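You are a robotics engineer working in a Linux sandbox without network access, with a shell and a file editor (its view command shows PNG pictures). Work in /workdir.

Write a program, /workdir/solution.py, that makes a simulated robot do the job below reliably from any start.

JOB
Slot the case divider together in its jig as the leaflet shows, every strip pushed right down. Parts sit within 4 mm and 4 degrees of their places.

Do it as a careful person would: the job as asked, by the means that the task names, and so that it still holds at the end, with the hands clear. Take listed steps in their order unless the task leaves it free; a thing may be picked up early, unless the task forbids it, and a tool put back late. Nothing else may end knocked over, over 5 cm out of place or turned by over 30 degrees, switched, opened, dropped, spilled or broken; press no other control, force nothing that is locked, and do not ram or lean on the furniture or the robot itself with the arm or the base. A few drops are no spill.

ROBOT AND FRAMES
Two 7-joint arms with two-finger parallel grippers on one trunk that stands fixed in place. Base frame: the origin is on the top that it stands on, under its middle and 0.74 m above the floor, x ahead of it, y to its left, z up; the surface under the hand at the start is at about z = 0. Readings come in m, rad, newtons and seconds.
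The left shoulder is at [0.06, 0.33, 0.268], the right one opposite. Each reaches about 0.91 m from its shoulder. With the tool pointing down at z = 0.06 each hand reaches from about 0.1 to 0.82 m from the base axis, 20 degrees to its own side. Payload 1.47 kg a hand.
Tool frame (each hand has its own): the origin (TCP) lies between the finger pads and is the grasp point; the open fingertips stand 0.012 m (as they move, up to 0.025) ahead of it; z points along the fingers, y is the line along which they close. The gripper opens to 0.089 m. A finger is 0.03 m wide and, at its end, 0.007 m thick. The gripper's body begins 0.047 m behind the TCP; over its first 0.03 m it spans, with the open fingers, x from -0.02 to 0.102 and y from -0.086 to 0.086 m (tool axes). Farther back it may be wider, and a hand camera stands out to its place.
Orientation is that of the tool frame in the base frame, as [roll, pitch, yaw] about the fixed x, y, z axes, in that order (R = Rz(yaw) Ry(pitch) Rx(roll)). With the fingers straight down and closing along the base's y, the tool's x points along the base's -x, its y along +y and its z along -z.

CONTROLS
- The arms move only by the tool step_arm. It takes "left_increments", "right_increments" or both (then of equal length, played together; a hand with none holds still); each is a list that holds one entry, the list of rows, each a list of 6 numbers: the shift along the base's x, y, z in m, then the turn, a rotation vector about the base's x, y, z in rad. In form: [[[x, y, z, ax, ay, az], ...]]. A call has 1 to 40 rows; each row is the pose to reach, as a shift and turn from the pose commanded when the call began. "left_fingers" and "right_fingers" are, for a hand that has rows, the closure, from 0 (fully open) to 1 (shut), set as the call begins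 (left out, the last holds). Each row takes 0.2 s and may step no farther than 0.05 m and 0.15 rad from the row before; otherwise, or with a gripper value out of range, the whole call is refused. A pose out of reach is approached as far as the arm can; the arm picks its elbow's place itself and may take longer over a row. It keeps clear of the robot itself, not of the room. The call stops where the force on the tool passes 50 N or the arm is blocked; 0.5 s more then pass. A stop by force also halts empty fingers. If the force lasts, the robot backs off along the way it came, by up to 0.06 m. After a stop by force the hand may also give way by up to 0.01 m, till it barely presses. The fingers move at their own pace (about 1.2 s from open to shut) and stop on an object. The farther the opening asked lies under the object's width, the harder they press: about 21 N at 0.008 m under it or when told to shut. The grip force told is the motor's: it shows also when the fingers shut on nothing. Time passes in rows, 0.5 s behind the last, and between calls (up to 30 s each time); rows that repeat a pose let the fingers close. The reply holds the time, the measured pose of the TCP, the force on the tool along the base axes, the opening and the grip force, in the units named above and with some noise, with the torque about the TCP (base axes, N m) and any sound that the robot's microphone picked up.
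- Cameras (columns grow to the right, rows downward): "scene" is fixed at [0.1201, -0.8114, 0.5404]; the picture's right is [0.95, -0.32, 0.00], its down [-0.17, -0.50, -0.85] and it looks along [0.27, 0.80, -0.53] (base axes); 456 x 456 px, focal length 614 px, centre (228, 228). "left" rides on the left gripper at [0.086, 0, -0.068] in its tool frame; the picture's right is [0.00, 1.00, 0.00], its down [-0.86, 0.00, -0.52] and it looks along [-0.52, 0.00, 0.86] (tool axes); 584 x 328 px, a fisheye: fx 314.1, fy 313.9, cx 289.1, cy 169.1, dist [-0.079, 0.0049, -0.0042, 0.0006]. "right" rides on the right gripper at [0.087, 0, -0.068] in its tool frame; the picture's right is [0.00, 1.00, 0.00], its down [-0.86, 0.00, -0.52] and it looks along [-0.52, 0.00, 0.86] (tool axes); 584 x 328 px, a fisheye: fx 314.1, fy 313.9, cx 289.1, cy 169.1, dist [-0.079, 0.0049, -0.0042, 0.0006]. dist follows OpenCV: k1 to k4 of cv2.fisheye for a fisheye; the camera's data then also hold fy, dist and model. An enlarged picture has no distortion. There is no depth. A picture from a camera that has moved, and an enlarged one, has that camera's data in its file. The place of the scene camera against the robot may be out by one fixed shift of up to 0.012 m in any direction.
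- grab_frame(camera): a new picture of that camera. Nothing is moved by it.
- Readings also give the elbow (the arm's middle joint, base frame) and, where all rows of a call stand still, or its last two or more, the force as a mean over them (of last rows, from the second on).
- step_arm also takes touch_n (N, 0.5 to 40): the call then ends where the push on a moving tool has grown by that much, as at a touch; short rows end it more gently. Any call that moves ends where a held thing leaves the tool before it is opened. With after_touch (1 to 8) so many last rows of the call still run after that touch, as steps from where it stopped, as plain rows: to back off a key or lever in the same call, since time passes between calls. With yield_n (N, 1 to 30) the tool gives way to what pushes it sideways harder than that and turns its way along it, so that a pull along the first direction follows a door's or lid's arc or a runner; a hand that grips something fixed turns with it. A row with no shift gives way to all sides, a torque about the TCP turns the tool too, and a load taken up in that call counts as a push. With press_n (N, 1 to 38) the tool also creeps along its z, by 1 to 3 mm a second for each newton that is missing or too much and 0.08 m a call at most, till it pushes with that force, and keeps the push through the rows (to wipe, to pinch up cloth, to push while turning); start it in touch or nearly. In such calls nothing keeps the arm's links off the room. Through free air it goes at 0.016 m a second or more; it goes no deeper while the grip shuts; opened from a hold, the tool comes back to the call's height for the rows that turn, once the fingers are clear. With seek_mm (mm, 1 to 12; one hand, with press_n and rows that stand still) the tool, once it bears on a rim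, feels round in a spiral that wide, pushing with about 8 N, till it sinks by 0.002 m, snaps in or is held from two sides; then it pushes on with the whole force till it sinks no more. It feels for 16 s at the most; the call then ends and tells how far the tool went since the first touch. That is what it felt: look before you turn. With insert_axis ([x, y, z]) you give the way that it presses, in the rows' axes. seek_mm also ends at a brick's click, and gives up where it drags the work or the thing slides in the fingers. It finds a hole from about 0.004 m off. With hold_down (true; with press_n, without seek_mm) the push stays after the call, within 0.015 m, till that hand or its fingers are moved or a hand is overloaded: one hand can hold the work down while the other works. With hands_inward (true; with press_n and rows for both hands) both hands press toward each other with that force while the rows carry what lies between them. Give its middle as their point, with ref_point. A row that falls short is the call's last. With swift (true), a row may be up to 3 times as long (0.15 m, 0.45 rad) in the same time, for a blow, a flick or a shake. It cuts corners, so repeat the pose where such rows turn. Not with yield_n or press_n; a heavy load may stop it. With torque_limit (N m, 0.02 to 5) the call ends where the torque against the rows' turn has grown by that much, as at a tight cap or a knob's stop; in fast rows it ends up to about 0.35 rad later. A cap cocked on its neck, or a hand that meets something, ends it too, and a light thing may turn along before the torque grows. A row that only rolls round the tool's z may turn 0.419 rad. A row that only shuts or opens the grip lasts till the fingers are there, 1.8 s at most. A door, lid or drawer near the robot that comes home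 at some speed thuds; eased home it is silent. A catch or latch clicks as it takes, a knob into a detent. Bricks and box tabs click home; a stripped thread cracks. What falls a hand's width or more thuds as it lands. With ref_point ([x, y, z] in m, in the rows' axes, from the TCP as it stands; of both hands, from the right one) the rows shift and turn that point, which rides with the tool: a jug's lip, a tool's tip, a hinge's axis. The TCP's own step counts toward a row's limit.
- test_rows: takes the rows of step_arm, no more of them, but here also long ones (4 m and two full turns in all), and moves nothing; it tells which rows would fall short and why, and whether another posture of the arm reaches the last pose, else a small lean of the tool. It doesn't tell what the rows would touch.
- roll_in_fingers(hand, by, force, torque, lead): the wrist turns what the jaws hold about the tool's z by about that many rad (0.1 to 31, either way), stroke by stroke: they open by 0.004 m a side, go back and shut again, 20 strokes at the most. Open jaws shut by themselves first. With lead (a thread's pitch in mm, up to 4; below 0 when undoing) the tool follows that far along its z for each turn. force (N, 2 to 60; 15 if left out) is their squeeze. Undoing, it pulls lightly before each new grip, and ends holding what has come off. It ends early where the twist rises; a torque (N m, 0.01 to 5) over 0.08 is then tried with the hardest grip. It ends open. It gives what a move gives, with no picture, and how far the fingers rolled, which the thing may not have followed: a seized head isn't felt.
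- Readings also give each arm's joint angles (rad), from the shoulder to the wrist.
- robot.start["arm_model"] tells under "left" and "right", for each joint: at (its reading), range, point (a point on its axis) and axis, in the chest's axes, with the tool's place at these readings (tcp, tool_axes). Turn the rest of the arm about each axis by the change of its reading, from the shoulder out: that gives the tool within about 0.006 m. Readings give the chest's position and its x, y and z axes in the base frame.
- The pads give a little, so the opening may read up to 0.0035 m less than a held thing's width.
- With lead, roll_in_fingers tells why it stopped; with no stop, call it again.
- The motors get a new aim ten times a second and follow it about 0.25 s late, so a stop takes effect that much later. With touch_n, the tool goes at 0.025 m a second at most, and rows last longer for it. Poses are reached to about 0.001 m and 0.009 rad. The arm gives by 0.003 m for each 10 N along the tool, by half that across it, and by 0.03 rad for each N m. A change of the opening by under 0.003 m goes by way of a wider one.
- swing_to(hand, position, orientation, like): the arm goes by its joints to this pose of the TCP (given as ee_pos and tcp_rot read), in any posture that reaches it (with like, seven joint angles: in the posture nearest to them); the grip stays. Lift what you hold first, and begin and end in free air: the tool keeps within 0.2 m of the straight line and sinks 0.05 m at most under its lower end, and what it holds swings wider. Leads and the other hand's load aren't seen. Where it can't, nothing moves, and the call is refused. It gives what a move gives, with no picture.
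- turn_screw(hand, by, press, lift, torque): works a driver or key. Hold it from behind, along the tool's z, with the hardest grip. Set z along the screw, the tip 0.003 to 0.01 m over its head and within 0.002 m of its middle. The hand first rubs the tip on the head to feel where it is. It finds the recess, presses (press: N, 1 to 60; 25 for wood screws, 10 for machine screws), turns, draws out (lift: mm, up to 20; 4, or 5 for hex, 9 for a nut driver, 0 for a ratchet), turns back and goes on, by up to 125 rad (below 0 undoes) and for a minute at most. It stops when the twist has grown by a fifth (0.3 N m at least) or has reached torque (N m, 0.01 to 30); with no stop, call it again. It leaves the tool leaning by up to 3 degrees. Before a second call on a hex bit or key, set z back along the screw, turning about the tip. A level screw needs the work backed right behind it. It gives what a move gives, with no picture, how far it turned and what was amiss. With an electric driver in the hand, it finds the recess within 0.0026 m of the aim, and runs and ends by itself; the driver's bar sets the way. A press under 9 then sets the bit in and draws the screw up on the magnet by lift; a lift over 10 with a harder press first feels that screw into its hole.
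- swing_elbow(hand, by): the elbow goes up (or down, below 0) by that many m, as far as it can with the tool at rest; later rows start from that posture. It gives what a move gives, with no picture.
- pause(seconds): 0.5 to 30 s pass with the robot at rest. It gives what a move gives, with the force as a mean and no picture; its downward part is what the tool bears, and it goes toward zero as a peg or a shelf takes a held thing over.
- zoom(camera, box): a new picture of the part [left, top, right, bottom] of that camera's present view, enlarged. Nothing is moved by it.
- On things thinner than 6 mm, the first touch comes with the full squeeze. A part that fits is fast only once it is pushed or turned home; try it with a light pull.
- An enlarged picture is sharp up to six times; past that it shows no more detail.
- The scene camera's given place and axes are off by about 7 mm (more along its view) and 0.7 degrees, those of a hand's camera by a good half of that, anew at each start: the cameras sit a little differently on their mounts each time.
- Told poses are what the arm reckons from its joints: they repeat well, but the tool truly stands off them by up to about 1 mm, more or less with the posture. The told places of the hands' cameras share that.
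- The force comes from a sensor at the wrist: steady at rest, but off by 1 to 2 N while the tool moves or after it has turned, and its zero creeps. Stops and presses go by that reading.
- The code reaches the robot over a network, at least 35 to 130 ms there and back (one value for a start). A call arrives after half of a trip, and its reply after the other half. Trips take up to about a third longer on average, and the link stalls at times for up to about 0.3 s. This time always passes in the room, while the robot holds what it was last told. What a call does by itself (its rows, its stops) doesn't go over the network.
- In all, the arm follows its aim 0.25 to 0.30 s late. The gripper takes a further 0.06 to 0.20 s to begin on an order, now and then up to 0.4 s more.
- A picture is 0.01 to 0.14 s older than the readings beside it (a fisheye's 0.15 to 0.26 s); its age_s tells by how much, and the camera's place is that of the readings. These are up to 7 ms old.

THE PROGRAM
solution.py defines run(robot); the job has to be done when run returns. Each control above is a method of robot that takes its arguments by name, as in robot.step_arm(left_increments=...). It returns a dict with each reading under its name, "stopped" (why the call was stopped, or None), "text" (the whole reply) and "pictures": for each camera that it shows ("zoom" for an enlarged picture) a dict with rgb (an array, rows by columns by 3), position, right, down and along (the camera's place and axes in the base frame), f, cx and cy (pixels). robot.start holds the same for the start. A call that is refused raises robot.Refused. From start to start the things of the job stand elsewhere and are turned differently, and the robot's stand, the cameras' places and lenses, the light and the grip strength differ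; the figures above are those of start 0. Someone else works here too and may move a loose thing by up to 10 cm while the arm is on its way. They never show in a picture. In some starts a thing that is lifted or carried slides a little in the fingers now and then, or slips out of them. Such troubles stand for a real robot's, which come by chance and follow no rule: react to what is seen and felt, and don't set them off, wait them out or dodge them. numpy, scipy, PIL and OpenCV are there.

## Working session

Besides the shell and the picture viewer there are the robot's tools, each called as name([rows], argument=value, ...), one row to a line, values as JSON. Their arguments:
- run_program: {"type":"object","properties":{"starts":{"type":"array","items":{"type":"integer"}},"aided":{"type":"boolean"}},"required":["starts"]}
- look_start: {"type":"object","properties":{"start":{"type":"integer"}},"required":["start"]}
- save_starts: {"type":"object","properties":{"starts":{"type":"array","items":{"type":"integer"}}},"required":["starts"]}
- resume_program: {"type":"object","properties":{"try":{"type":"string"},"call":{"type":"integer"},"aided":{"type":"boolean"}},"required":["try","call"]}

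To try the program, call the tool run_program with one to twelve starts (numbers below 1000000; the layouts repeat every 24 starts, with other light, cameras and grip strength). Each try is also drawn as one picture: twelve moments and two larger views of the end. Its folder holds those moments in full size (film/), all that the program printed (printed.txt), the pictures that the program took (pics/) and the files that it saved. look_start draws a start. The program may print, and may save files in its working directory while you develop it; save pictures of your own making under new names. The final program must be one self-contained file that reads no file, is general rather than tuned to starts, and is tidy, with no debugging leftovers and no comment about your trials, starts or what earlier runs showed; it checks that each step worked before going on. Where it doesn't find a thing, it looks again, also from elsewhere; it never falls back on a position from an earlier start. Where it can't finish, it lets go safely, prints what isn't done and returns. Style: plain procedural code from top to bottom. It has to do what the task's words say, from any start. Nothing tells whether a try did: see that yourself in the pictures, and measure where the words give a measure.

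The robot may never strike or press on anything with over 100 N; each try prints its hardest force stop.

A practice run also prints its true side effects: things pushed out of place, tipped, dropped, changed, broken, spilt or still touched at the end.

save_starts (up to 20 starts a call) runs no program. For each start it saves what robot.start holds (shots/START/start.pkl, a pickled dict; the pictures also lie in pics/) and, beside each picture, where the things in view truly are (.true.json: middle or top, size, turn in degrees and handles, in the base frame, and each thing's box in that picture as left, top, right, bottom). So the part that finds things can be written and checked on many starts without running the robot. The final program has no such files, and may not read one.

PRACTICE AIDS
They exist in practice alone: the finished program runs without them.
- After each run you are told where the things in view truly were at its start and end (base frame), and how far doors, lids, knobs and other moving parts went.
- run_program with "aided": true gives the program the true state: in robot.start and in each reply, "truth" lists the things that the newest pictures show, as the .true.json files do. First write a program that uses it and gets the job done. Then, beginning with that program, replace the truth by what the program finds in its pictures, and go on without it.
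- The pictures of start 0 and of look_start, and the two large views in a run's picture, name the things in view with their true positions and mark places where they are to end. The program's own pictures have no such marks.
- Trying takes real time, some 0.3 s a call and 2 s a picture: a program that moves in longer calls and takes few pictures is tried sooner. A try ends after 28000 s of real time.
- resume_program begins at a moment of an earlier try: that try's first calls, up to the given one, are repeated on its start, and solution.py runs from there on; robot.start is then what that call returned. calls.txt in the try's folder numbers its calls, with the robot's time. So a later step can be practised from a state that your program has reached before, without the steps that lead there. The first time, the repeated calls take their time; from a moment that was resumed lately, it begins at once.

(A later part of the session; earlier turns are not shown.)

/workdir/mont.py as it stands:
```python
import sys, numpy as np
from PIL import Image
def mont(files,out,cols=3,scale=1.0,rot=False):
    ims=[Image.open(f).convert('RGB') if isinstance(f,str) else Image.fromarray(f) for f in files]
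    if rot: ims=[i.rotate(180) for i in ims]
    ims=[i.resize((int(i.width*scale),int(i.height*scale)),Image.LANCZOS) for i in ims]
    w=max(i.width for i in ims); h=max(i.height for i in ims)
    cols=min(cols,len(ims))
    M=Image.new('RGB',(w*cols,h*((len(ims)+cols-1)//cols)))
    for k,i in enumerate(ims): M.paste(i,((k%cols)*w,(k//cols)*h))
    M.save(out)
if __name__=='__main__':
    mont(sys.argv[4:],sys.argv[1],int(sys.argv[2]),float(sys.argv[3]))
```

```bash
cd /workdir && cat src/b_vision.py src/c_strips.py; cat devlib.py build.sh
```

```text
# ---------------------------------------------------------------- pictures and edges

def project(view, points):
    return pixels(view, carry(inverse(view["eye"]), points))


def colours(view, spots):
    if "smooth" not in view:
        view["smooth"] = cv2.GaussianBlur(view["rgb"].astype(np.float32), (0, 0), 0.7)
    spots = np.clip(spots, -9, 9000).astype(np.float32)
    return np.maximum(cv2.remap(view["smooth"], spots, None, cv2.INTER_CUBIC, borderMode=cv2.BORDER_REPLICATE), 0)


def in_picture(view, spots, margin=3):
    return ((spots > margin) & (spots < np.array(view["rgb"].shape[1::-1]) - 1 - margin)).all(-1)


def warmth(rgb):
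    return (rgb[..., 0] - rgb[..., 2]) / (rgb[..., 0] + rgb[..., 2] + 20)


def plane(xs, ys, z):
    x, y = np.meshgrid(xs, ys)
    return np.stack([x, y, np.full_like(x, z)], -1)


def box(a, b):
    return np.minimum(a, b), np.maximum(a, b)


def gripper_boxes(opening):
    fingers = [box([-0.018, side * (opening / 2 + 0.0005), -0.05], [0.018, side * (opening / 2 + 0.018), 0.027])
               for side in (1, -1)]
    return np.array(fingers + [box([-0.04, -0.09, -0.25], [0.04, 0.09, -0.045])])


def hidden(view, points, solids):
    """Which points lie behind the hands or behind the given solids, each a pose with boxes."""
    covered = np.zeros(len(points), bool)
    for pose, boxes in solids + [(pose, gripper_boxes(opening)) for pose, opening in view["hands"]]:
        start = carry(inverse(pose), points)[:, None]
        ray = carry(inverse(pose), view["eye"][:3, 3]) - start + 1e-12
        first, second = (boxes[:, 0] + 1e-4 - start) / ray, (boxes[:, 1] - 1e-4 - start) / ray
        enter, leave = np.minimum(first, second).max(2), np.maximum(first, second).min(2)
        covered |= ((enter < leave) & (leave > 0) & (enter < 1)).any(1)
    return covered


def wire(segments, spacing):
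    """Points along straight edges, and the edges' directions there."""
    points, tangents = [], []
    for a, b in np.array(segments, float):
        length = np.linalg.norm(b - a)
        count = max(2, int(round(length / spacing)))
        points.append(a + np.outer((np.arange(count) + 0.7) / (count + 0.4), b - a))
        tangents.append(np.tile((b - a) / length, (count, 1)))
    return np.vstack(points), np.vstack(tangents)


def find_edges(view, pose, model, solids, reach, by_warmth=False):
    """Searches the picture across the model's visible edges, up to reach metres to each side."""
    points, tangents = model
    world = carry(pose, points)
    spots = project(view, world)
    along = project(view, carry(pose, points + 1e-3 * tangents)) - spots
    length = np.linalg.norm(along, axis=1) + 1e-9
    scale = view["f"] / np.maximum(carry(inverse(view["eye"]), world)[:, 2], 0.01)
    index = np.flatnonzero(in_picture(view, spots, 6) & (length > 3e-4 * scale) & ~hidden(view, world, solids))
    normals = (along[:, ::-1] * [-1, 1] / length[:, None])[index]
    if not len(index):
        return index, spots[index], normals, scale[index]
    half = int(np.ceil(2 * max(2.0, reach * np.median(scale[index])))) + 1
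    offsets = np.arange(-half, half + 1) / 2
    profile = colours(view, spots[index, None] + offsets[None, :, None] * normals[:, None])
    if by_warmth:
        slope = 300 * (warmth(profile[:, :-2]) - warmth(profile[:, 2:]))
    else:
        slope = np.linalg.norm(profile[:, 2:] - profile[:, :-2], axis=2)
    best = slope.argmax(1)
    good = (best > 0) & (best < slope.shape[1] - 1) & (slope.max(1) > 8)
    before, peak, after = (slope[good, best[good] + k] for k in (-1, 0, 1))
    shift = offsets[1:-1][best[good]] + 0.25 * (before - after) / (before - 2 * peak + after - 1e-9)
    index, normals = index[good], normals[good]
    return index, spots[index] + shift[:, None] * normals, normals, scale[index]


def edge_misses(view, pose, model, found):
    """By how many metres the model's edges miss those found in the picture."""
    index, spots, normals, scale = found
    return ((project(view, carry(pose, model[0][index])) - spots) * normals).sum(1) / scale


def solve(misses, start, spread, tolerance):
    """A robust Gauss-Newton step for values that are expected around zero, with the given spread."""
    values, spread = np.array(start, float), np.asarray(spread, float)
    here = misses(values)
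    slopes = np.stack([(misses(values + 1e-6 * unit) - here) / 1e-6 for unit in np.eye(len(values))], 1)
    change = np.zeros(len(values))
    for _ in range(12):
        weights = 1 / (tolerance ** 2 + (here + slopes @ change) ** 2)
        normal = slopes.T @ (slopes * weights[:, None]) + np.diag(spread ** -2)
        change = np.linalg.solve(normal, -slopes.T @ (weights * here) - values / spread ** 2)
    return values + change


# ---------------------------------------------------------------- the jig

def jig_model():
    corners = [[x * BOARD_X, y * BOARD_Y, BOARD_Z] for x, y in ((1, 1), (-1, 1), (-1, -1), (1, -1))]
    rim = list(zip(corners, corners[1:] + corners[:1]))
    rails, boxes = [], [box([-BOARD_X, -BOARD_Y, 0.0], corners[0])]
    for side in (1, -1):
        inner, outer, wall = side * RAIL_IN, side * RAIL_OUT, side * WALL_OUT
        rails.append(([-RAIL_X, wall, WALL_Z], [RAIL_X, wall, WALL_Z]))
        boxes.append(box([-RAIL_X, outer, BOARD_Z], [RAIL_X, wall, WALL_Z]))
        for half, z in ((GROOVE, GROOVE_Z), (GROOVE_MOUTH, RAIL_Z)):
            cuts = [-RAIL_X] + [k * PITCH + s * half for k in (-1, 0, 1) for s in (-1, 1)] + [RAIL_X]
            rails += [([x, inner, z], [x, outer, z]) for x in (cuts if z == RAIL_Z else cuts[1:-1])]
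            for a, b in zip(cuts[::2], cuts[1::2]):
                boxes.append(box([a, inner, BOARD_Z], [b, outer, z]))
                if z == RAIL_Z:
                    rails.append(([a, inner, z], [b, inner, z]))
    return {"rim": wire(rim, 0.007), "all": wire(rim + rails, 0.006), "boxes": np.array(boxes),
            "corners": np.array(corners)}


JIG = jig_model()


def spot_jig(view):
    """The rough pose of a warm board with two pale rails, or None."""
    size = 0.004
    xs, ys = np.arange(-0.33, 0.33, size), np.arange(-0.37, 0.37, size)
    x, y = np.abs(np.meshgrid(np.arange(-37, 38) * size, np.arange(-45, 46) * size))
    rails = (x < RAIL_X) & (y > RAIL_IN) & (y < WALL_OUT)
    board = (x < BOARD_X) & (y < BOARD_Y) & ~((x < RAIL_X) & (y > RAIL_IN))
    eye = view["eye"]
    middle = eye[:3, 3] - eye[:3, 2] * eye[2, 3] / eye[2, 2]
    best, pose = 0.55, None
    for yaw in np.radians(np.arange(-45, 46, 3)):
        base = frame(yawed(yaw), middle)
        low, high = (colours(view, project(view, carry(base, plane(xs, ys, z)))) for z in (BOARD_Z, RAIL_Z))
        score = (cv2.matchTemplate(warmth(low), board.astype(np.float32), cv2.TM_CCOEFF_NORMED)
                 + cv2.matchTemplate(high.min(2), rails.astype(np.float32), cv2.TM_CCOEFF_NORMED)) / 2
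        row, column = np.unravel_index(score.argmax(), score.shape)
        if score[row, column] > best:
            best, pose = score[row, column], base @ frame(np.eye(3), [xs[column + 37], ys[row + 45], 0.0])
    return pose


def fit_jig(views, rough):
    """Fits the jig's pose and the camera's error on its mount. Also gives the share of edges that agree."""
    def placed(trial):
        return rough @ nudge([trial[0], trial[1], 0, 0, 0, trial[2]])

    def corrected(trial):
        return [dict(view, eye=view["eye"] @ nudge(trial[3:])) for view in views]

    def misses(trial):
        return np.concatenate([edge_misses(view, placed(trial), JIG[name], edges)
                               for view, edges in zip(corrected(trial), found)])

    values = np.zeros(9)
    for name, reach in (("rim", 0.018), ("rim", 0.008), ("rim", 0.003), ("all", 0.0015), ("all", 0.0012)):
        solids = [(placed(values), JIG["boxes"])]
        found = [find_edges(view, placed(values), JIG[name], solids, reach, name == "rim")
                 for view in corrected(values)]
        values = solve(misses, values, [1, 1, 1] + [0.003] * 6, reach / 4)
    agreeing = (np.abs(misses(values)) < 0.0006).sum() / (len(views) * len(JIG["all"][0]))
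    return placed(values), nudge(values[3:]), agreeing


def measure_jig(cell, hand):
    """Finds the jig with one hand's camera and calibrates that camera on it."""
    side = SIDE[hand]
    for x, y, distance in ((0.36, 0.0, 0.42), (0.3, -0.12, 0.46), (0.42, 0.12, 0.46), (0.44, -0.1, 0.48)):
        target = np.array([x, y, BOARD_Z])
        travel(cell, {hand: viewpoint(cell, hand, target, distance, 0.0, 0.25)}, rest=1)
        views = [look(cell, hand, ring(target, 0.22))]
        rough = spot_jig(views[0])
        if rough is None:
            continue
        for offset, yaw, distance in ((-0.1, 0.0, 0.31), (0.0, -np.pi / 2, 0.34), (0.12, 0.0, 0.31)):
            target = carry(rough, [0.0, side * offset, 0.02])
            travel(cell, {hand: viewpoint(cell, hand, target, distance, heading(rough) + side * yaw, 0.5)}, rest=1)
            views.append(look(cell, hand, carry(rough, JIG["corners"])))
        pose, correction, agreeing = fit_jig(views, rough)
        print(hand, 'JIG', pose[:2, 3], heading(pose), correction[:3, 3], agreeing)  #DBG
        if agreeing > 0.35:
            cell["jig"][hand], cell["mount"][hand] = pose, cell["mount"][hand] @ correction
            return
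    raise Unfinished("the jig was not found")


# ---------------------------------------------------------------- strips seen by their top edge

def flute_strength(grey, along, across):
    """How strongly the zigzag of a corrugated edge runs along the rows, for cells of the given size."""
    level = np.log(grey + 15)
    apart = max(1, int(round(0.0007 / across)))
    slope = np.roll(level, apart, 0) - np.roll(level, -apart, 0)
    s = np.arange(-int(2 * FLUTE / along), int(2 * FLUTE / along) + 1) * along
    window = np.cos(np.pi * s / (4 * FLUTE)) ** 2
    parts = [cv2.filter2D(slope, -1, (window * wave(2 * np.pi * s / FLUTE) / window.sum())[None])
             for wave in (np.cos, np.sin)]
    return np.hypot(*parts)


def trace_line(view, pose, first, last, reach):
    """Moves a strip's pose sideways onto its fluted top edge. Also gives the share of that stretch that shows."""
    xs, ys = np.arange(first, last, 0.0004), np.arange(-reach - 0.002, reach + 0.002, 0.0002)
    spots = project(view, carry(pose, plane(xs, ys, 0.0)))
    strength = flute_strength(colours(view, spots).mean(2), 0.0004, 0.0002) * in_picture(view, spots)
    strength = cv2.GaussianBlur(strength, (0, 0), 2)[5:-5]
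    side, weight = ys[5:-5][strength.argmax(0)], strength.max(0)
    good = weight > max(0.035, 0.4 * np.percentile(weight, 80))
    if good.sum() < 40:
        return pose, 0.0
    x, y = xs[good], side[good]
    half = len(x) // 2
    slope = np.median((y[-half:] - y[:half]) / (x[-half:] - x[:half]))
    line = np.array([slope, np.median(y - slope * x)])
    for limit in (0.001, 0.0005):
        near = np.abs(y - np.polyval(line, x)) < limit
        if near.sum() < 30:
            return pose, 0.0
        line = np.polyfit(x[near], y[near], 1)
    return pose @ nudge([0, line[1], 0, 0, 0, np.arctan(line[0])]), near.sum() / len(xs)


def end_scores(view, pose, end, shifts):
    """For each lengthwise shift, how clearly the top edge gives way to plain background at that end."""
    size = shifts[1] - shifts[0]
    pad = int(0.009 / size)
    outward = np.sign(end) * (shifts[0] + size * np.arange(-pad, len(shifts) + pad))
    spots = project(view, carry(pose, plane(end + outward, np.linspace(-0.001, 0.001, 7), 0.0)))
    band = np.log(colours(view, spots) + 15)
    tint = np.stack([band.mean(2), 2 * (band[..., 0] - band[..., 2])], -1)
    apart, tail = int(0.0005 / size), int(0.003 / size)
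    slope = np.linalg.norm(np.roll(tint, apart, 1) - np.roll(tint, -apart, 1), axis=2).mean(0)
    beyond = np.roll(uniform_filter1d(slope, 2 * tail + 1), -tail - 3 * apart)
    score = ((slope - 2.5 * beyond) * in_picture(view, spots[3], 8))[pad:-pad]
    return score if end > 0 else score[::-1]


def fit_standing(view, pose, kind):
    """Refines the pose of an upright strip that is in view as a whole."""
    for reach in (0.008, 0.002):
        pose, _ = trace_line(view, pose, -kind["half"], kind["half"], reach)
    shifts = np.arange(-250, 251) * 0.0001
    scores = [end_scores(view, pose, side * kind["half"], shifts) for side in (1, -1)]
    best = sum(uniform_filter1d(np.maximum(score, 0), 21) for score in scores).argmax()
    return trace_line(view, pose @ nudge([shifts[best], 0, 0, 0, 0, 0]), -kind["half"], kind["half"], 0.002)


def spot_standing(view, middle, kind):
    """The poses of the upright strips around a place."""
    size = 0.0007
    steps = np.arange(-430, 431) * size
    spots = project(view, plane(middle[0] + steps, middle[1] + steps, TOP_Z))
    grey = colours(view, spots).mean(2)
    peaks = []
    for yaw in np.radians(np.arange(-90, 90, 2)):
        warp = cv2.getRotationMatrix2D((430, 430), np.degrees(yaw), 1.0)
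        strength = flute_strength(cv2.warpAffine(grey, warp, grey.shape, borderMode=cv2.BORDER_REPLICATE), size, size)
        strength = cv2.dilate(np.sqrt(np.minimum(strength[:, ::4], 0.25)), np.ones((5, 1)))
        score = cv2.blur(strength, (int(2 * kind["half"] / size / 4) | 1, 3), borderType=cv2.BORDER_CONSTANT) ** 2
        for _ in range(6):
            row, column = np.unravel_index(score.argmax(), score.shape)
            place = yawed(yaw) @ [steps[4 * column], steps[row], TOP_Z] + [middle[0], middle[1], 0.0]
            peaks.append((score[row, column], frame(yawed(yaw), place)))
            score[max(0, row - 15):row + 15] = 0
    found = []
    for score, pose in sorted(peaks, key=lambda peak: -peak[0])[:40]:
        if score > 0.03 and all(abs(carry(inverse(other), pose[:3, 3])[1]) > 0.012 for other in found):
            pose, share = fit_standing(view, pose, kind)
            if share > 0.5 and all(abs(carry(inverse(other), pose[:3, 3])[1]) > 0.006 for other in found):
                found.append(pose)
    return found


def edge_pattern(view, pose, first, last):
    """The pattern on a stretch of a strip's top edge, without its shading, or None where no edge shows."""
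    pose, share = trace_line(view, pose, first, last, 0.003)
    if share < 0.4:
        return None
    points = plane(np.arange(first, last, 0.0002), np.linspace(-0.001, 0.001, 7), 0.0)
    level = np.log(colours(view, project(view, carry(pose, points))).mean(2) + 15)
    return level - uniform_filter1d(level, int(FLUTE / 0.0002), axis=1)


def pattern_shift(before, after):
    """By how much a pattern has moved at most, over its parts. Infinite where it no longer matches."""
    if before is None or after is None:
        return np.inf
    margin, worst = 10, 0.0
    for part in np.array_split(np.arange(margin, before.shape[1] - margin), 3):
        score = cv2.matchTemplate(after[:, part[0] - margin:part[-1] + 1 + margin], before[:, part],
                                  cv2.TM_CCOEFF_NORMED)[0]
        print('   pattern', round(float(score.max()), 3), score.argmax() - margin)  #DBG
        worst = max(worst, abs(score.argmax() - margin) * 0.0002 if score.max() > 0.75 else np.inf)
    return worst


# ---------------------------------------------------------------- strips seen by their face

def outline(kind):
    """The corners of a strip's face, in order, as x and z."""
    half, notched = kind["half"], []
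    for x in kind["slots"]:
        notched += [(x - SLOT_MOUTH, 0), (x - SLOT, SLOT_LEAD), (x - SLOT, SLOT_DEPTH),
                    (x + SLOT, SLOT_DEPTH), (x + SLOT, SLOT_LEAD), (x + SLOT_MOUTH, 0)]
    x, depth = np.array([(-half, 0)] + notched + [(half, 0), (half, HEIGHT), (-half, HEIGHT)]).T
    return np.c_[x, -depth if kind is LONG else depth - HEIGHT]


def face_wire(kind, y, spacing):
    corners = np.insert(outline(kind), 1, y, axis=1)
    return wire(list(zip(corners, np.roll(corners, -1, 0))), spacing)


def edge_maps(rgb, blur):
    """For twelve directions, how clearly an edge runs that way at each cell."""
    level = np.log(rgb + 15)
    gx, gy = cv2.Sobel(level, -1, 1, 0) / 8, cv2.Sobel(level, -1, 0, 1) / 8
    xx, yy, xy = (gx * gx).sum(2), (gy * gy).sum(2), (gx * gy).sum(2)
    power = xx + yy + 1e-9
    clear = power / (power + 0.04 ** 2)
    maps = []
    for angle in np.arange(12) * np.pi / 12:
        aligned = ((yy - xx) * np.cos(2 * angle) - 2 * xy * np.sin(2 * angle)) / power
        maps.append(cv2.GaussianBlur((clear * np.maximum(aligned, 0) ** 2).astype(np.float32), (0, 0), blur))
    return np.array(maps)


def spot_face(view, pose, kind, reach, angles):
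    """Searches a strip's plane for its outline, up to reach from the given pose. Gives a score and a pose."""
    size = 0.0015
    count, pad = int(reach / size), int((kind["half"] + 0.01) / size) + 1
    steps = np.arange(-count - pad, count + pad + 1) * size
    middle = pose @ nudge([0, 0, -HEIGHT / 2, 0, 0, 0])
    spots = project(view, carry(middle, plane(steps, steps, 0.0)[..., [0, 2, 1]]))
    maps = edge_maps(colours(view, spots), 1.0) * in_picture(view, spots)
    points, tangents = face_wire(kind, 0.0, 0.006)
    best = (-1.0, pose)
    for angle in angles:
        turned = nudge([0, 0, 0, 0, angle, 0]) @ nudge([0, 0, HEIGHT / 2, 0, 0, 0])
        cells = np.rint(carry(turned, points) / size).astype(int) + pad
        along = tangents @ turned[:3, :3].T
        ways = np.rint(np.arctan2(along[:, 2], along[:, 0]) * 12 / np.pi).astype(int) % 12
        score = sum(maps[way, z:z + 2 * count + 1, x:x + 2 * count + 1] for way, (x, _, z) in zip(ways, cells))
        row, column = np.unravel_index(score.argmax(), score.shape)
        if score[row, column] / len(points) > best[0]:
            shift = nudge([(column - count) * size, 0, (row - count) * size, 0, 0, 0])
            best = (score[row, column] / len(points), middle @ shift @ turned)
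    return best


def fit_face(views, pose, kind, spread, reaches=(0.004, 0.002, 0.002)):
    """Refines a strip's pose from its outline. Also gives the share of the outline that agrees."""
    def misses(trial):
        return np.concatenate([edge_misses(view, pose @ nudge(trial), model, edges)
                               for view, edges in zip(views, found)])

    model = face_wire(kind, 0.0, 0.003)
    values = np.zeros(6)
    for reach in reaches:
        found = [find_edges(view, pose @ nudge(values), model, [], reach) for view in views]
        values = solve(misses, values, spread, reach / 2)
    return pose @ nudge(values), (np.abs(misses(values)) < 0.0016).sum() / (len(views) * len(model[0]))
import pickle,glob,numpy as np,cv2,time,sys
from mont import mont
np.set_printoptions(precision=4,suppress=True,linewidth=200)
for _f in sorted(glob.glob('/workdir/src/[a-y]_*.py')): exec(compile(open(_f).read(),_f,'exec'))
def truth(*a): pass
def loadlog(d):
    L=pickle.load(open(f'/workdir/runs/{d}/log.pkl','rb'))
    for n,kw,r in L:
        for p in r['pictures'].values(): p['rgb']=cv2.imdecode(p['rgb'],1)
    return L
class Stub:
    def __init__(s,L): s.start=L[0][2]
def pics(L,calib=True):
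    """{call: view}, cell; views carry calibrated eyes"""
    cell=new_cell(Stub(L)); out={}
    for i,(n,kw,r) in enumerate(L):
        if 'left_ee_pos' in r: cell['now']=r
        if n in('zoom','grab_frame'):
            p=list(r['pictures'].values())[0]; h=kw['camera']
            out[i]=dict(p,hand=h,call=i,truth=r.get('truth'),hands=[(tool(cell,k),gap(cell,k)) for k in SIDE])
            if h!='scene': out[i].update(tool=tool(cell,h),eye=tool(cell,h)@cell['mount'][h])
    if calib:
        for h in SIDE:
            V=[v for v in out.values() if v['hand']==h]
            pose,c,a=fit_jig(V[:4],spot_jig(V[0])); cell['jig'][h]=pose; cell['mount'][h]=cell['mount'][h]@c
            for v in V: v['eye']=v['eye']@c
    return out,cell
#!/bin/bash
cd /workdir
if [ "$1" = final ]; then cat src/[a-y]_*.py | grep -v '#DBG' > solution.py; else cat src/[a-y]_*.py $1 src/z_dbg.py > solution.py; fi
python3 -c "import ast;ast.parse(open('solution.py').read())"; wc -l solution.py; date
```

```bash
cd /workdir && cut -c1-230 runs/008_start12/log.txt | sed -n 14,200p
```

```text
[19]   . step l 40.7 [0.4264, 0.0681, 0.2207] F [0.1, 0.0, 0.3] T [0.0, 0.04, -0.06] gap 0.0888
[20] left JIG [ 0.3596 -0.0506] 0.001128335262297966 [ 0.0008  0.0012 -0.0011] 0.7511261261261262
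[21]   . step l 43.4 [0.3887, 0.2582, 0.3188] F [0.2, 0.0, 0.2] T [-0.01, 0.06, -0.07] gap 0.0888
[22] SURVEY [(array([0.4687, 0.2045]), -0.6), (array([0.4689, 0.2496]), -0.5), (array([0.4692, 0.2947]), -0.5)]
[23]   . step l 47.8 [0.5692, 0.2034, 0.1519] F [0.2, -0.2, 0.5] T [0.02, 0.06, -0.07] gap 0.0304
[24] END 0.81 0.7608298 0.0145
[25]   . step l 49.5 [0.4832, 0.2049, 0.1256] F [0.1, -0.1, 0.4] T [0.01, 0.06, -0.06] gap 0.0304
[26]   . step l 52.3 [0.4829, 0.2047, 0.0795] F [0.1, 0.2, 0.0] T [-0.04, 0.01, 0.0] gap 0.0304
[27] TAKE 0.7454545454545455 [0.    0.    0.    0.    0.    0.006]
[27]    truth [0.47, 0.205, 0.052] -1.0 0 [0.012, 0.092] mine-truth mm [13.2 -0.4  0. ]
[28]   . step l 53.9 [0.4829, 0.2047, 0.0795] F [-0.1, 0.0, 0.0] T [-0.01, -0.01, 0.0] gap 0.0028
[29]   . step l 55.9 [0.4829, 0.2041, 0.1898] F [0.0, 0.0, -0.3] T [0.0, 0.01, 0.0] gap 0.0028
[30]   . step l 58.2 [0.3195, 0.2042, 0.19] F [0.2, 0.0, -0.1] T [0.0, 0.03, 0.0] gap 0.0028
[31]   . step l 61.4 [0.3194, 0.0564, 0.1901] F [-0.5, 0.0, -0.4] T [-0.01, -0.07, 0.02] gap 0.0 stopped in row 13 (left hand): the held thing left the tool; the commanded pose is now the measured one
[32]   . step l 63.8 [0.2792, -0.0745, 0.2498] F [0.0, 0.0, -0.1] T [0.0, -0.01, 0.01] gap 0.0883
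[33] PROUD 0.0 [ 0. -0.]
[33]    truth [0.286, 0.113, 0.042] -35.0 75 [0.0, 0.083] mine-truth mm [ 133.6 -163.6   10. ]
[35]   . step l 68.1 [0.3891, 0.2591, 0.3186] F [0.0, -0.1, -0.1] T [0.01, 0.0, 0.0] gap 0.0883
[36] SURVEY [(array([0.4684, 0.2494]), -0.6), (array([0.469 , 0.2945]), -0.6)]
[37]   . step l 72.1 [0.5686, 0.2491, 0.1518] F [0.0, 0.0, 0.0] T [0.0, 0.0, 0.01] gap 0.0299
[38] END 0.77 0.90529567 0.0148
[39]   . step l 73.8 [0.483, 0.2502, 0.126] F [-0.2, 0.3, 0.3] T [-0.04, -0.02, 0.0] gap 0.0299
[40]   . step l 76.6 [0.4829, 0.2496, 0.08] F [-0.1, -0.1, 0.0] T [0.02, -0.01, 0.0] gap 0.0299
[41] TAKE 0.7696969696969697 [-0.     -0.0004  0.      0.      0.      0.0058]
[41]    truth [0.47, 0.25, 0.052] -1.0 0 [0.012, 0.092] mine-truth mm [13.2 -0.5  0. ]
[42]   . step l 78.2 [0.483, 0.2498, 0.0801] F [0.1, 0.2, 0.0] T [-0.02, 0.0, 0.0] gap 0.0028
[43]   . step l 80.2 [0.4827, 0.2496, 0.1904] F [0.1, 0.1, -0.2] T [-0.01, 0.01, 0.0] gap 0.0028
[44]   . step l 82.5 [0.3189, 0.2502, 0.19] F [0.0, 0.1, -0.1] T [-0.01, 0.01, -0.01] gap 0.0028
[45]   . step l 87.1 [0.3201, -0.0504, 0.1901] F [0.0, 0.2, -0.2] T [-0.02, 0.0, 0.02] gap 0.0028
[46]   . step l 89.0 [0.4197, -0.0502, 0.1895] F [-0.1, -0.1, -0.1] T [0.01, -0.01, 0.01] gap 0.0028
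[47]    pattern 0.993 -1
[47]    pattern 0.995 -1
[47]    pattern 0.989 -1
[47] SLID? 0.0002
[47]    truth [0.42, -0.037, 0.162] -90.0 0 [0.121, 0.202] mine-truth mm [ -0.3 -13.6  -0.5]
[48]   . step l 91.6 [0.4199, -0.0502, 0.119] F [0.1, 0.0, -0.2] T [0.0, 0.01, 0.03] gap 0.0028
[49]   . step l 93.4 [0.4196, -0.0499, 0.1037] F [0.2, 1.2, 2.0] T [0.37, 0.0, 0.05] gap 0.0028
[50]   . step l 94.7 [0.4195, -0.0501, 0.1038] F [0.3, 0.7, 1.9] T [0.38, -0.03, 0.05] gap 0.0028
[51]   . step l 95.9 [0.4196, -0.0517, 0.1041] F [0.4, 0.2, 2.3] T [0.37, -0.02, 0.05] gap 0.0028
[52]   . step l 97.2 [0.4195, -0.0521, 0.1037] F [1.0, 0.9, 2.2] T [0.4, -0.09, 0.04] gap 0.0028
[53]   . step l 98.4 [0.4196, -0.0532, 0.1043] F [-0.1, 0.4, 1.6] T [0.31, 0.03, 0.05] gap 0.0028
[54]   . step l 99.7 [0.4195, -0.054, 0.1038] F [0.7, 0.6, 1.8] T [0.36, -0.07, 0.05] gap 0.0028
[55]   . step l 101.2 [0.4195, -0.0555, 0.0997] F [0.1, -0.7, 3.7] T [0.57, -0.02, 0.07] gap 0.0028
[56]   . step l 102.4 [0.4195, -0.0558, 0.099] F [0.5, 0.4, 3.6] T [0.59, -0.03, 0.06] gap 0.0028
[57]   . step l 103.7 [0.4197, -0.0562, 0.0988] F [-0.2, 1.1, 3.1] T [0.57, 0.0, 0.06] gap 0.0028
[58]   . step l 104.9 [0.4197, -0.0573, 0.0987] F [0.4, 0.9, 3.1] T [0.58, 0.0, 0.06] gap 0.0028
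[59]   . step l 106.2 [0.4196, -0.059, 0.0985] F [0.3, 1.1, 3.1] T [0.52, -0.03, 0.06] gap 0.0028
[60]   . step l 107.4 [0.4196, -0.0592, 0.0985] F [0.5, 0.6, 2.9] T [0.55, -0.02, 0.06] gap 0.0028
[61]   . step l 109.0 [0.4196, -0.0611, 0.0908] F [0.2, -0.4, 0.6] T [-0.1, -0.03, 0.04] gap 0.0028 stopped in row 5 (left hand): the force on the tool changed by as much as was asked; the commanded pose now lies on the row's line
[62]   . step l 111.2 [0.4196, -0.0603, 0.22] F [-0.2, 0.1, -0.2] T [-0.02, -0.03, 0.0] gap 0.0028
[63]   . step l 115.9 [0.3292, 0.049, 0.2195] F [0.3, 0.2, -0.2] T [-0.03, 0.04, -0.02] gap 0.0028
[64]   . step r 120.0 [0.3316, -0.1366, 0.3563] F [0.7, 0.4, 0.2] T [-0.03, 0.09, 0.07] gap 0.0888
[65] REMEASURE 0.69047254 0.6536312849162011 [-0.011   0.     -0.0014 -0.     -0.0691 -0.    ]
[65]    truth [0.316, 0.049, 0.193] 0.0 4 [0.143, 0.244] mine-truth mm [0.  0.2 0.3]
[67]   . step r 124.1 [0.3401, -0.3404, 0.3399] F [0.5, 0.3, 0.2] T [0.0, 0.09, 0.02] gap 0.0888
[68]   . step l 128.8 [0.3199, -0.062, 0.1897] F [-0.1, 0.0, -0.1] T [-0.01, -0.02, -0.01] gap 0.0028
[69]   . step l 130.7 [0.4196, -0.0622, 0.1894] F [-0.2, -0.1, -0.2] T [0.01, -0.03, 0.0] gap 0.0028
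[70]    pattern 0.245 9
[70]    pattern 0.03 10
[70]    pattern 0.6 7
[70] SLID? inf
[70]    truth [0.42, -0.051, 0.15] -90.0 2 [0.104, 0.196] mine-truth mm [-0.4  0.4 12. ]
[71]   . step l 131.8 [0.4193, -0.0621, 0.2205] F [0.1, 0.1, -0.2] T [-0.02, 0.0, -0.01] gap 0.0028
[72]   . step l 136.5 [0.3409, 0.0492, 0.2188] F [0.0, 0.1, 0.0] T [-0.03, 0.01, -0.02] gap 0.0028
[73]   . step r 140.6 [0.3307, -0.1374, 0.3564] F [0.4, 0.3, 0.2] T [-0.02, 0.07, 0.05] gap 0.0888
[74] REMEASURE 0.6759912 0.7318435754189944 [-0.0021  0.      0.0122 -0.      0.0404 -0.    ]
[74]    truth [0.33, 0.049, 0.179] 0.0 2 [0.133, 0.226] mine-truth mm [-0.2  0.   0.2]
[76]   . step r 144.8 [0.3403, -0.3403, 0.3396] F [0.4, 0.2, 0.2] T [0.01, 0.09, 0.03] gap 0.0888
[77]   . step l 149.4 [0.3197, -0.063, 0.2014] F [0.2, 0.2, -0.2] T [-0.03, 0.01, 0.0] gap 0.0028
[78]   . step l 151.3 [0.4195, -0.0629, 0.2013] F [0.0, 0.0, -0.2] T [-0.01, -0.02, 0.0] gap 0.0028
[79]    pattern 0.968 0
[79]    pattern 0.991 0
[79]    pattern 0.995 0
[79] SLID? 0.0
[79]    truth [0.42, -0.051, 0.162] -90.0 0 [0.121, 0.203] mine-truth mm [-0.5  0.6  0.1]
[80]   . step l 153.8 [0.4192, -0.063, 0.1303] F [0.2, 0.0, -0.1] T [-0.01, 0.01, 0.0] gap 0.0028
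[81]   . step l 155.7 [0.4197, -0.0638, 0.1157] F [-0.3, -1.0, 1.6] T [-0.24, 0.03, 0.06] gap 0.0028
[82]   . step l 157.0 [0.42, -0.0626, 0.1141] F [0.1, 0.0, -0.2] T [0.0, -0.01, 0.01] gap 0.0028
[83]   . step l 158.4 [0.4197, -0.0628, 0.1093] F [0.2, 0.1, -0.2] T [-0.02, -0.02, 0.03] gap 0.0028
[84]   . step l 160.1 [0.4197, -0.0628, 0.0939] F [0.2, -0.1, -0.1] T [0.01, -0.01, 0.03] gap 0.0028
[85]   . step l 161.9 [0.42, -0.0639, 0.0926] F [-0.6, 0.4, 8.6] T [0.44, 0.05, 0.03] gap 0.0028
[85] HOME [-0.8   0.4   8.7   0.45  0.04  0.03] 0.0014336911981078782 [-0.      0.0009]
[86]   . step l 162.8 [0.4199, -0.0636, 0.0929] F [0.2, -1.0, 3.8] T [0.27, 0.0, 0.02] gap 0.0028
[87]   . step l 164.5 [0.4198, -0.0635, 0.0928] F [0.0, 0.0, -0.1] T [0.0, 0.0, -0.01] gap 0.02
[88]   . step l 166.1 [0.4196, -0.0624, 0.15] F [0.1, -0.2, 0.0] T [0.04, 0.01, 0.0] gap 0.02
[89]   . step l 168.4 [0.2787, -0.0766, 0.2505] F [0.0, 0.0, -0.1] T [0.0, 0.0, -0.01] gap 0.0888
[90] PROUD 0.5706666666666667 [0.007  0.0021]
[90]    truth [0.42, -0.051, 0.054] -90.0 1 [0.012, 0.096] mine-truth mm [-0.4  0.4 -2. ]
[92]   . step l 172.7 [0.3893, 0.2577, 0.319] F [0.0, -0.1, 0.1] T [0.03, 0.01, -0.02] gap 0.0888
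[93] SURVEY [(array([0.4692, 0.2946]), -0.8)]
[94]   . step l 177.5 [0.5695, 0.2928, 0.1523] F [0.0, -0.2, 0.2] T [0.03, 0.01, -0.02] gap 0.0299
[95] END 0.81 0.82855874 0.0148
[96]   . step l 179.4 [0.484, 0.2946, 0.1257] F [-0.2, -0.2, 0.0] T [0.03, -0.01, -0.03] gap 0.0299
[97]   . step l 182.1 [0.4835, 0.2939, 0.0801] F [-0.1, 0.2, 0.0] T [-0.04, -0.01, 0.0] gap 0.0299
[98] TAKE 0.7333333333333333 [0.     0.0004 0.     0.     0.     0.0062]
[98]    truth [0.471, 0.295, 0.052] -1.0 0 [0.012, 0.092] mine-truth mm [13. -1.  0.]
[99]   . step l 183.7 [0.4835, 0.2943, 0.08] F [0.1, 0.5, 0.1] T [0.03, 0.01, 0.04] gap 0.0028
[100]   . step l 185.8 [0.4839, 0.2941, 0.1901] F [0.1, -0.1, -0.1] T [0.01, 0.01, 0.0] gap 0.0028
[101]   . step l 188.0 [0.3192, 0.2943, 0.1894] F [0.2, 0.3, -0.1] T [-0.04, 0.04, 0.0] gap 0.0028
[102]   . step l 192.7 [0.3198, -0.05, 0.1901] F [0.0, 0.2, -0.1] T [-0.03, -0.01, 0.02] gap 0.0028
[103]   . step l 194.6 [0.4198, -0.0502, 0.19] F [-0.1, 0.1, -0.2] T [-0.02, -0.02, 0.02] gap 0.0028
[104]    pattern 0.991 -2
[104]    pattern 0.994 -2
[104]    pattern 0.99 -1
[104] SLID? 0.0004
[104]    truth [0.42, -0.037, 0.162] -90.0 0 [0.122, 0.202] mine-truth mm [ -0.1 -13.7  -0.1]
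[105]   . step l 196.5 [0.4222, -0.0534, 0.1558] F [-0.9, 1.3, 3.6] T [0.05, 0.03, 0.03] gap 0.0032 stops so far: 1, the hardest at 50 N stopped in row 6 (left hand): the force on the tool passed its limit at 50 N (the readings ar
[106]   . step l 198.1 [0.423, -0.0529, 0.2197] F [0.0, 0.1, -0.1] T [-0.02, -0.01, 0.02] gap 0.0032 stops so far: 1, the hardest at 50 N
[107]   . step l 203.0 [0.3293, 0.0501, 0.2193] F [0.0, 0.0, 0.0] T [-0.01, 0.0, 0.01] gap 0.0028 stops so far: 1, the hardest at 50 N
[108]   . step r 207.0 [0.3314, -0.137, 0.3566] F [0.3, 0.2, 0.3] T [-0.02, 0.05, 0.04] gap 0.0888 stops so far: 1, the hardest at 50 N
[109] REMEASURE 0.75739443 0.6927374301675978 [-0.016   0.      0.     -0.      0.0154 -0.    ]
[109]    truth [0.315, 0.05, 0.191] 0.0 1 [0.148, 0.234] mine-truth mm [-0.7  0.1 -0.1]
[111]   . step r 211.2 [0.34, -0.3393, 0.3403] F [0.6, 0.2, 0.2] T [0.02, 0.11, 0.02] gap 0.0888 stops so far: 1, the hardest at 50 N
[112]   . step l 215.8 [0.3198, -0.0659, 0.1892] F [-0.3, 0.0, -0.1] T [-0.01, -0.05, 0.02] gap 0.0028 stops so far: 1, the hardest at 50 N
[113]   . step l 217.7 [0.4205, -0.0659, 0.1896] F [-0.1, 0.2, 0.0] T [-0.02, -0.03, 0.02] gap 0.0028 stops so far: 1, the hardest at 50 N
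[114]    pattern 0.994 0
[114]    pattern 0.995 0
[114]    pattern 0.987 0
[114] SLID? 0.0
[114]    truth [0.42, -0.051, 0.162] -90.0 0 [0.121, 0.202] mine-truth mm [ 0.5  0.4 -0.3]
[115]   . step l 219.7 [0.4229, -0.0686, 0.1551] F [-1.4, 1.3, 4.1] T [0.01, 0.09, 0.01] gap 0.0028 stops so far: 2, the hardest at 64 N stopped in row 7 (left hand): the force on the tool passed its limit at 64 N (the readings ar
[116]   . step l 221.3 [0.4231, -0.0688, 0.2191] F [-0.1, 0.0, 0.1] T [-0.01, -0.02, 0.02] gap 0.0028 stops so far: 2, the hardest at 64 N
[117]   . step l 226.0 [0.3449, 0.0488, 0.2192] F [-0.1, -0.1, 0.1] T [0.02, -0.02, 0.0] gap 0.0028 stops so far: 2, the hardest at 64 N
[118]   . step r 230.0 [0.3316, -0.1369, 0.3563] F [0.5, 0.2, 0.3] T [-0.01, 0.07, 0.05] gap 0.0888 stops so far: 2, the hardest at 64 N
[119] REMEASURE 0.7552379 0.6759776536312849 [-0.0017  0.     -0.0038 -0.     -0.0027  0.    ]
[119]    truth [0.328, 0.049, 0.195] 0.0 0 [0.154, 0.235] mine-truth mm [-0.2 -0.1  0.1]
[121]   . step r 234.2 [0.3404, -0.3397, 0.3402] F [0.4, 0.3, 0.2] T [0.0, 0.09, 0.03] gap 0.0888 stops so far: 2, the hardest at 64 N
[122]   . step l 238.9 [0.3194, -0.0679, 0.1854] F [-0.1, 0.1, 0.0] T [-0.02, -0.02, 0.02] gap 0.0028 stops so far: 2, the hardest at 64 N
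[123]   . step l 240.7 [0.4205, -0.0674, 0.1851] F [0.1, 0.0, -0.2] T [0.01, 0.0, 0.02] gap 0.0028 stops so far: 2, the hardest at 64 N
[124]    pattern 0.993 0
[124]    pattern 0.994 0
[124]    pattern 0.989 0
[124] SLID? 0.0
[124]    truth [0.421, -0.051, 0.161] -90.0 0 [0.121, 0.201] mine-truth mm [-0.5  0.6  0. ]
[125]   . step l 242.6 [0.4241, -0.0688, 0.1551] F [-0.5, 1.4, 2.9] T [0.07, 0.01, 0.01] gap 0.0028 stops so far: 3, the hardest at 68 N stopped in row 6 (left hand): the force on the tool passed its limit at 68 N (the readings ar
[126]   . step l 244.2 [0.4236, -0.0692, 0.2205] F [0.0, 0.0, 0.0] T [0.0, -0.01, 0.01] gap 0.0028 stops so far: 3, the hardest at 68 N
[127]   . step l 248.9 [0.3462, 0.0488, 0.2157] F [0.1, 0.1, 0.0] T [-0.01, 0.01, 0.0] gap 0.0028 stops so far: 3, the hardest at 68 N
[128]   . step r 252.9 [0.3322, -0.1366, 0.3568] F [0.4, -0.2, 0.3] T [0.03, 0.05, 0.03] gap 0.0888 stops so far: 3, the hardest at 68 N
[129] REMEASURE 0.7374147 0.7011173184357542 [-0.0004  0.     -0.0032 -0.     -0.0135 -0.    ]
[129]    truth [0.329, 0.049, 0.194] 0.0 1 [0.152, 0.236] mine-truth mm [-0.7 -0.2  0.6]
[131]   . step r 257.1 [0.3397, -0.3399, 0.3404] F [0.4, 0.2, 0.3] T [0.02, 0.09, 0.01] gap 0.0888 stops so far: 3, the hardest at 68 N
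[132]   . step l 261.8 [0.3189, -0.0684, 0.183] F [0.0, 0.0, -0.2] T [0.0, -0.01, 0.02] gap 0.0028 stops so far: 3, the hardest at 68 N
[133]   . step l 263.6 [0.4197, -0.0684, 0.1822] F [0.0, 0.0, -0.1] T [0.0, 0.0, 0.01] gap 0.0028 stops so far: 3, the hardest at 68 N
[134]    pattern 0.963 0
[134]    pattern 0.971 0
[134]    pattern 0.963 0
[134] SLID? 0.0
[134]    truth [0.42, -0.051, 0.161] -90.0 0 [0.121, 0.201] mine-truth mm [-0.4  0.2  0.1]
[135]   . step l 265.4 [0.4232, -0.07, 0.1548] F [-1.3, 1.7, 4.1] T [-0.02, 0.06, 0.0] gap 0.0028 stops so far: 4, the hardest at 71 N stopped in row 6 (left hand): the force on the tool passed its limit at 71 N (the readings are 
[136]   . step l 267.1 [0.4222, -0.0704, 0.22] F [-0.1, -0.1, -0.1] T [0.02, -0.02, 0.02] gap 0.0028 stops so far: 4, the hardest at 71 N
[137]   . step l 271.8 [0.3473, 0.0492, 0.2123] F [0.2, 0.0, -0.1] T [0.01, 0.02, 0.0] gap 0.0028 stops so far: 4, the hardest at 71 N
[138]   . step r 275.8 [0.331, -0.1369, 0.3569] F [0.2, -0.2, 0.2] T [0.04, 0.03, 0.03] gap 0.0888 stops so far: 4, the hardest at 71 N
[139] REMEASURE 0.7561486 0.6787709497206704 [ 0.      0.      0.0002 -0.     -0.0043 -0.    ]
[139]    truth [0.33, 0.05, 0.191] 0.0 0 [0.15, 0.231] mine-truth mm [-0.3 -0.8 -0.1]
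[141]   . step r 280.0 [0.3401, -0.34, 0.3404] F [0.4, 0.2, 0.4] T [0.01, 0.08, 0.02] gap 0.0888 stops so far: 4, the hardest at 71 N
[142]   . step l 284.7 [0.3194, -0.0686, 0.1826] F [0.0, -0.1, -0.3] T [0.01, -0.01, 0.02] gap 0.0028 stops so far: 4, the hardest at 71 N
[143]   . step l 286.6 [0.4203, -0.0685, 0.1832] F [-0.2, 0.0, -0.3] T [0.0, -0.04, 0.01] gap 0.0028 stops so far: 4, the hardest at 71 N
[144]    pattern 0.993 0
[144]    pattern 0.977 0
[144]    pattern 0.934 0
[144] SLID? 0.0
[144]    truth [0.42, -0.051, 0.162] -90.0 0 [0.121, 0.202] mine-truth mm [ 0.2  0.2 -0.2]
[145]   . step l 288.4 [0.4234, -0.0702, 0.1549] F [-1.1, 1.0, 4.0] T [0.12, 0.11, 0.02] gap 0.0028 stops so far: 5, the hardest at 73 N stopped in row 6 (left hand): the force on the tool passed its limit at 73 N (the readings ar
[145] Not done: a long strip does not go into its place
[146]   . step l 290.3 [0.4231, -0.0702, 0.2491] F [0.1, 0.0, -0.2] T [0.0, 0.01, 0.02] gap 0.0028 stops so far: 5, the hardest at 73 N
[147]   . step l 294.1 [0.3425, 0.3224, 0.3346] F [0.1, -0.1, 0.2] T [0.0, 0.01, 0.0] gap 0.0 heard: thud stops so far: 5, the hardest at 73 N stopped in row 16 (left hand): the held thing left the tool; the commanded pose is now 
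[147]   . step r 294.1 [0.3401, -0.3397, 0.3404] F [0.2, -0.2, 0.5] T [0.07, 0.04, 0.02] gap 0.0888 heard: thud stops so far: 5, the hardest at 73 N stopped in row 16 (left hand): the held thing left the tool; the commanded pose i
```

View /workdir/runs/008_start12/film.png

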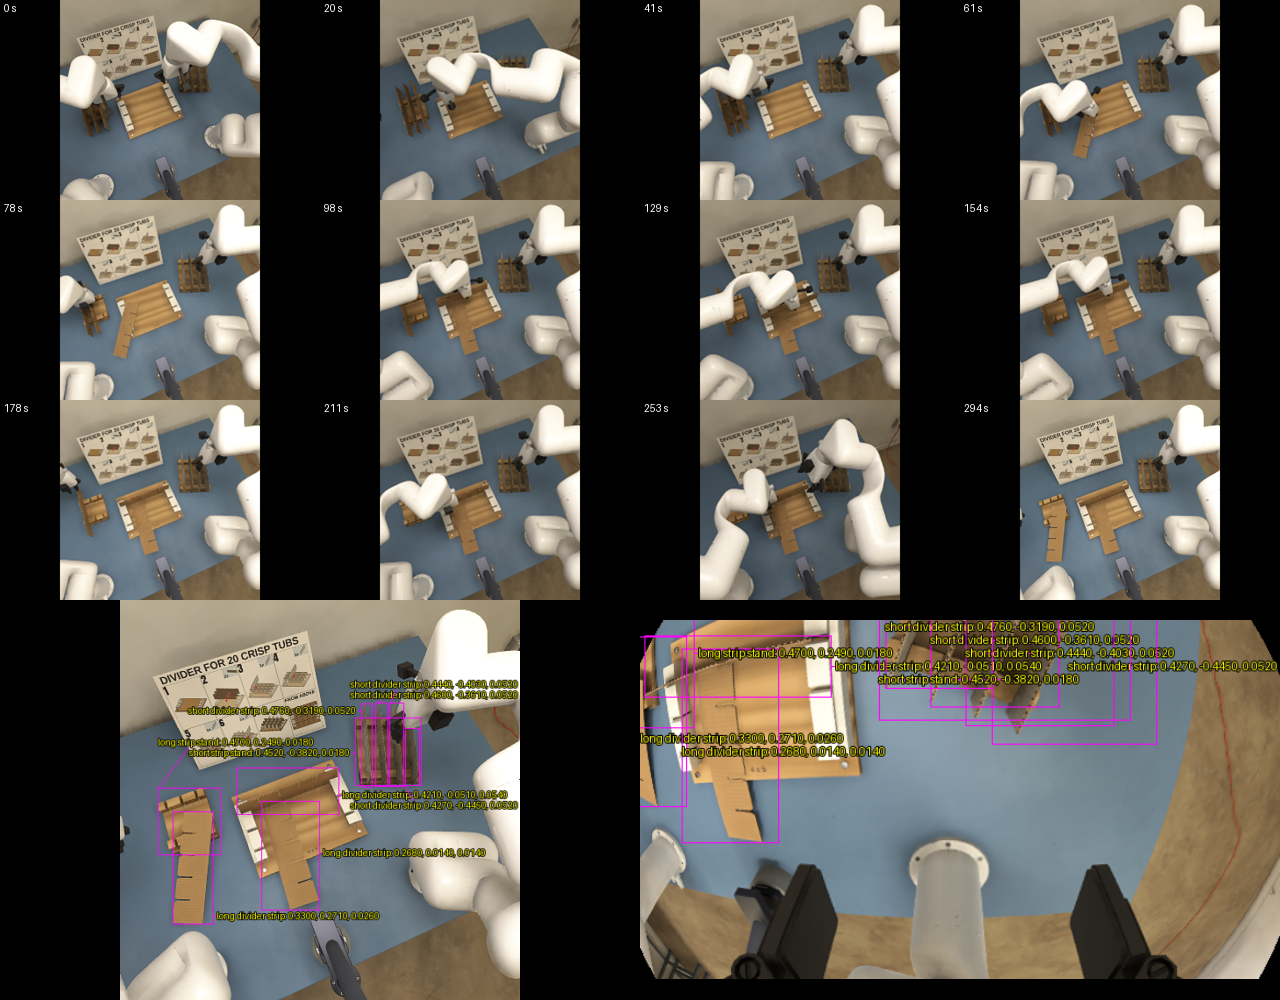

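```bash
cd /workdir && grep -v '  \. step\|  \. swin' runs/008_start13/log.txt | cut -c1-200 | grep -v 'pattern 0.9' | head -70; grep 'stopped' runs/008_start13/log.txt | cut -c1-200
```

```text
[11] right JIG [ 0.3597 -0.0499] -0.0008198692696248079 [-0.0018  0.002  -0.0021] 0.7184684684684685
[20] left JIG [ 0.3591 -0.0505] -0.004119226119879607 [-0.0008  0.0008  0.0006] 0.7280405405405406
[22] SURVEY [(array([0.3097, 0.2035]), -3.7), (array([0.307 , 0.1586]), -3.8), (array([0.3124, 0.2485]), -3.6)]
[24] END 0.83 0.8710736 0.0125
[27] TAKE 0.696969696969697 [-0.     -0.0002  0.      0.      0.      0.0049]
[27]    truth [0.306, 0.158, 0.052] -3.0 0 [0.012, 0.092] mine-truth mm [13.5 -0.2  0. ]
[32] SLID? 0.0
[32]    truth [0.42, -0.037, 0.162] -90.0 0 [0.122, 0.202] mine-truth mm [ -0.6 -13.7   0.1]
[50] REMEASURE 0.63939184 0.6061452513966481 [-0.0115  0.     -0.0014 -0.     -0.0781  0.    ]
[50]    truth [0.316, 0.05, 0.193] 0.0 4 [0.143, 0.243] mine-truth mm [-0.6 -0.  -0.2]
[55]    pattern 0.878 1
[55] SLID? 0.0002
[55]    truth [0.42, -0.05, 0.162] -90.0 0 [0.122, 0.202] mine-truth mm [-0.8 -0.7  0. ]
[60] HOME [-2.    3.8   7.7  -0.24  0.1  -0.05] 2.731400080019375e-05 [0. 0.]
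[65] PROUD 0.6133333333333333 [0.     0.0004]
[65]    truth [0.42, -0.051, 0.052] -90.0 0 [0.012, 0.092] mine-truth mm [-0.9  0.3  0. ]
[67] END 0.78 0.86767447 0.0125
[70] TAKE 0.6909090909090909 [-0.     -0.0002  0.      0.      0.      0.    ]
[70]    truth [0.308, 0.203, 0.052] -3.0 0 [0.012, 0.092] mine-truth mm [14.2 -0.2  0. ]
[75] SLID? 0.0
[75]    truth [0.359, -0.037, 0.162] -90.0 0 [0.122, 0.203] mine-truth mm [  0.1 -13.7   0.5]
[93] REMEASURE 0.6646392 0.6089385474860335 [-0.011   0.     -0.0022 -0.     -0.0815  0.    ]
[93]    truth [0.316, 0.05, 0.194] 0.0 4 [0.142, 0.245] mine-truth mm [-0.2 -0.3 -0.2]
[98]    pattern 0.153 -10
[98]    pattern 0.182 -2
[98]    pattern 0.892 -1
[98] SLID? inf
[98]    truth [0.36, -0.05, 0.161] -90.0 0 [0.12, 0.202] mine-truth mm [-0.3 -0.3  0.7]
[102] REMEASURE 0.7197858 0.5921787709497207 [ 0.0002  0.      0.0004 -0.     -0.0021 -0.    ]
[102]    truth [0.329, 0.049, 0.192] 0.0 0 [0.151, 0.232] mine-truth mm [ 0.7  0.5 -0.5]
[107]    pattern 0.187 -10
[107]    pattern 0.304 0
[107] SLID? inf
[107]    truth [0.36, -0.05, 0.162] -90.0 0 [0.121, 0.202] mine-truth mm [-0.7  0.2 -0.5]
[111] REMEASURE 0.70851487 0.611731843575419 [ 0.0001  0.      0.     -0.      0.003  -0.    ]
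[111]    truth [0.329, 0.049, 0.192] 0.0 0 [0.152, 0.233] mine-truth mm [0.5 0.1 0.1]
[116]    pattern 0.185 -10
[116]    pattern 0.293 0
[116] SLID? inf
[116]    truth [0.36, -0.05, 0.162] -90.0 0 [0.122, 0.202] mine-truth mm [-0.4 -0.  -0. ]
[120] REMEASURE 0.70883715 0.5977653631284916 [ 0.0005  0.      0.0002 -0.     -0.0013 -0.    ]
[120]    truth [0.329, 0.049, 0.192] 0.0 0 [0.152, 0.232] mine-truth mm [ 0.9  0.4 -0.1]
[125]    pattern 0.178 -10
[125]    pattern 0.317 0
[125] SLID? inf
[125]    truth [0.36, -0.049, 0.162] -90.0 0 [0.121, 0.202] mine-truth mm [-0.4 -1.1 -0.5]
[125] Not done: a long strip does not go into its place
[46]   . step l 80.7 [0.4195, -0.0615, 0.0921] F [0.1, 0.2, 1.6] T [0.21, 0.02, 0.05] gap 0.0029 stopped in row 4 (left hand): the force on the tool changed by as much as was asked; the commanded pose
[89]   . step l 153.5 [0.3589, -0.0611, 0.092] F [0.5, -0.8, 0.6] T [0.05, -0.06, 0.08] gap 0.0032 stopped in row 4 (left hand): the force on the tool changed by as much as was asked; the commanded po
```

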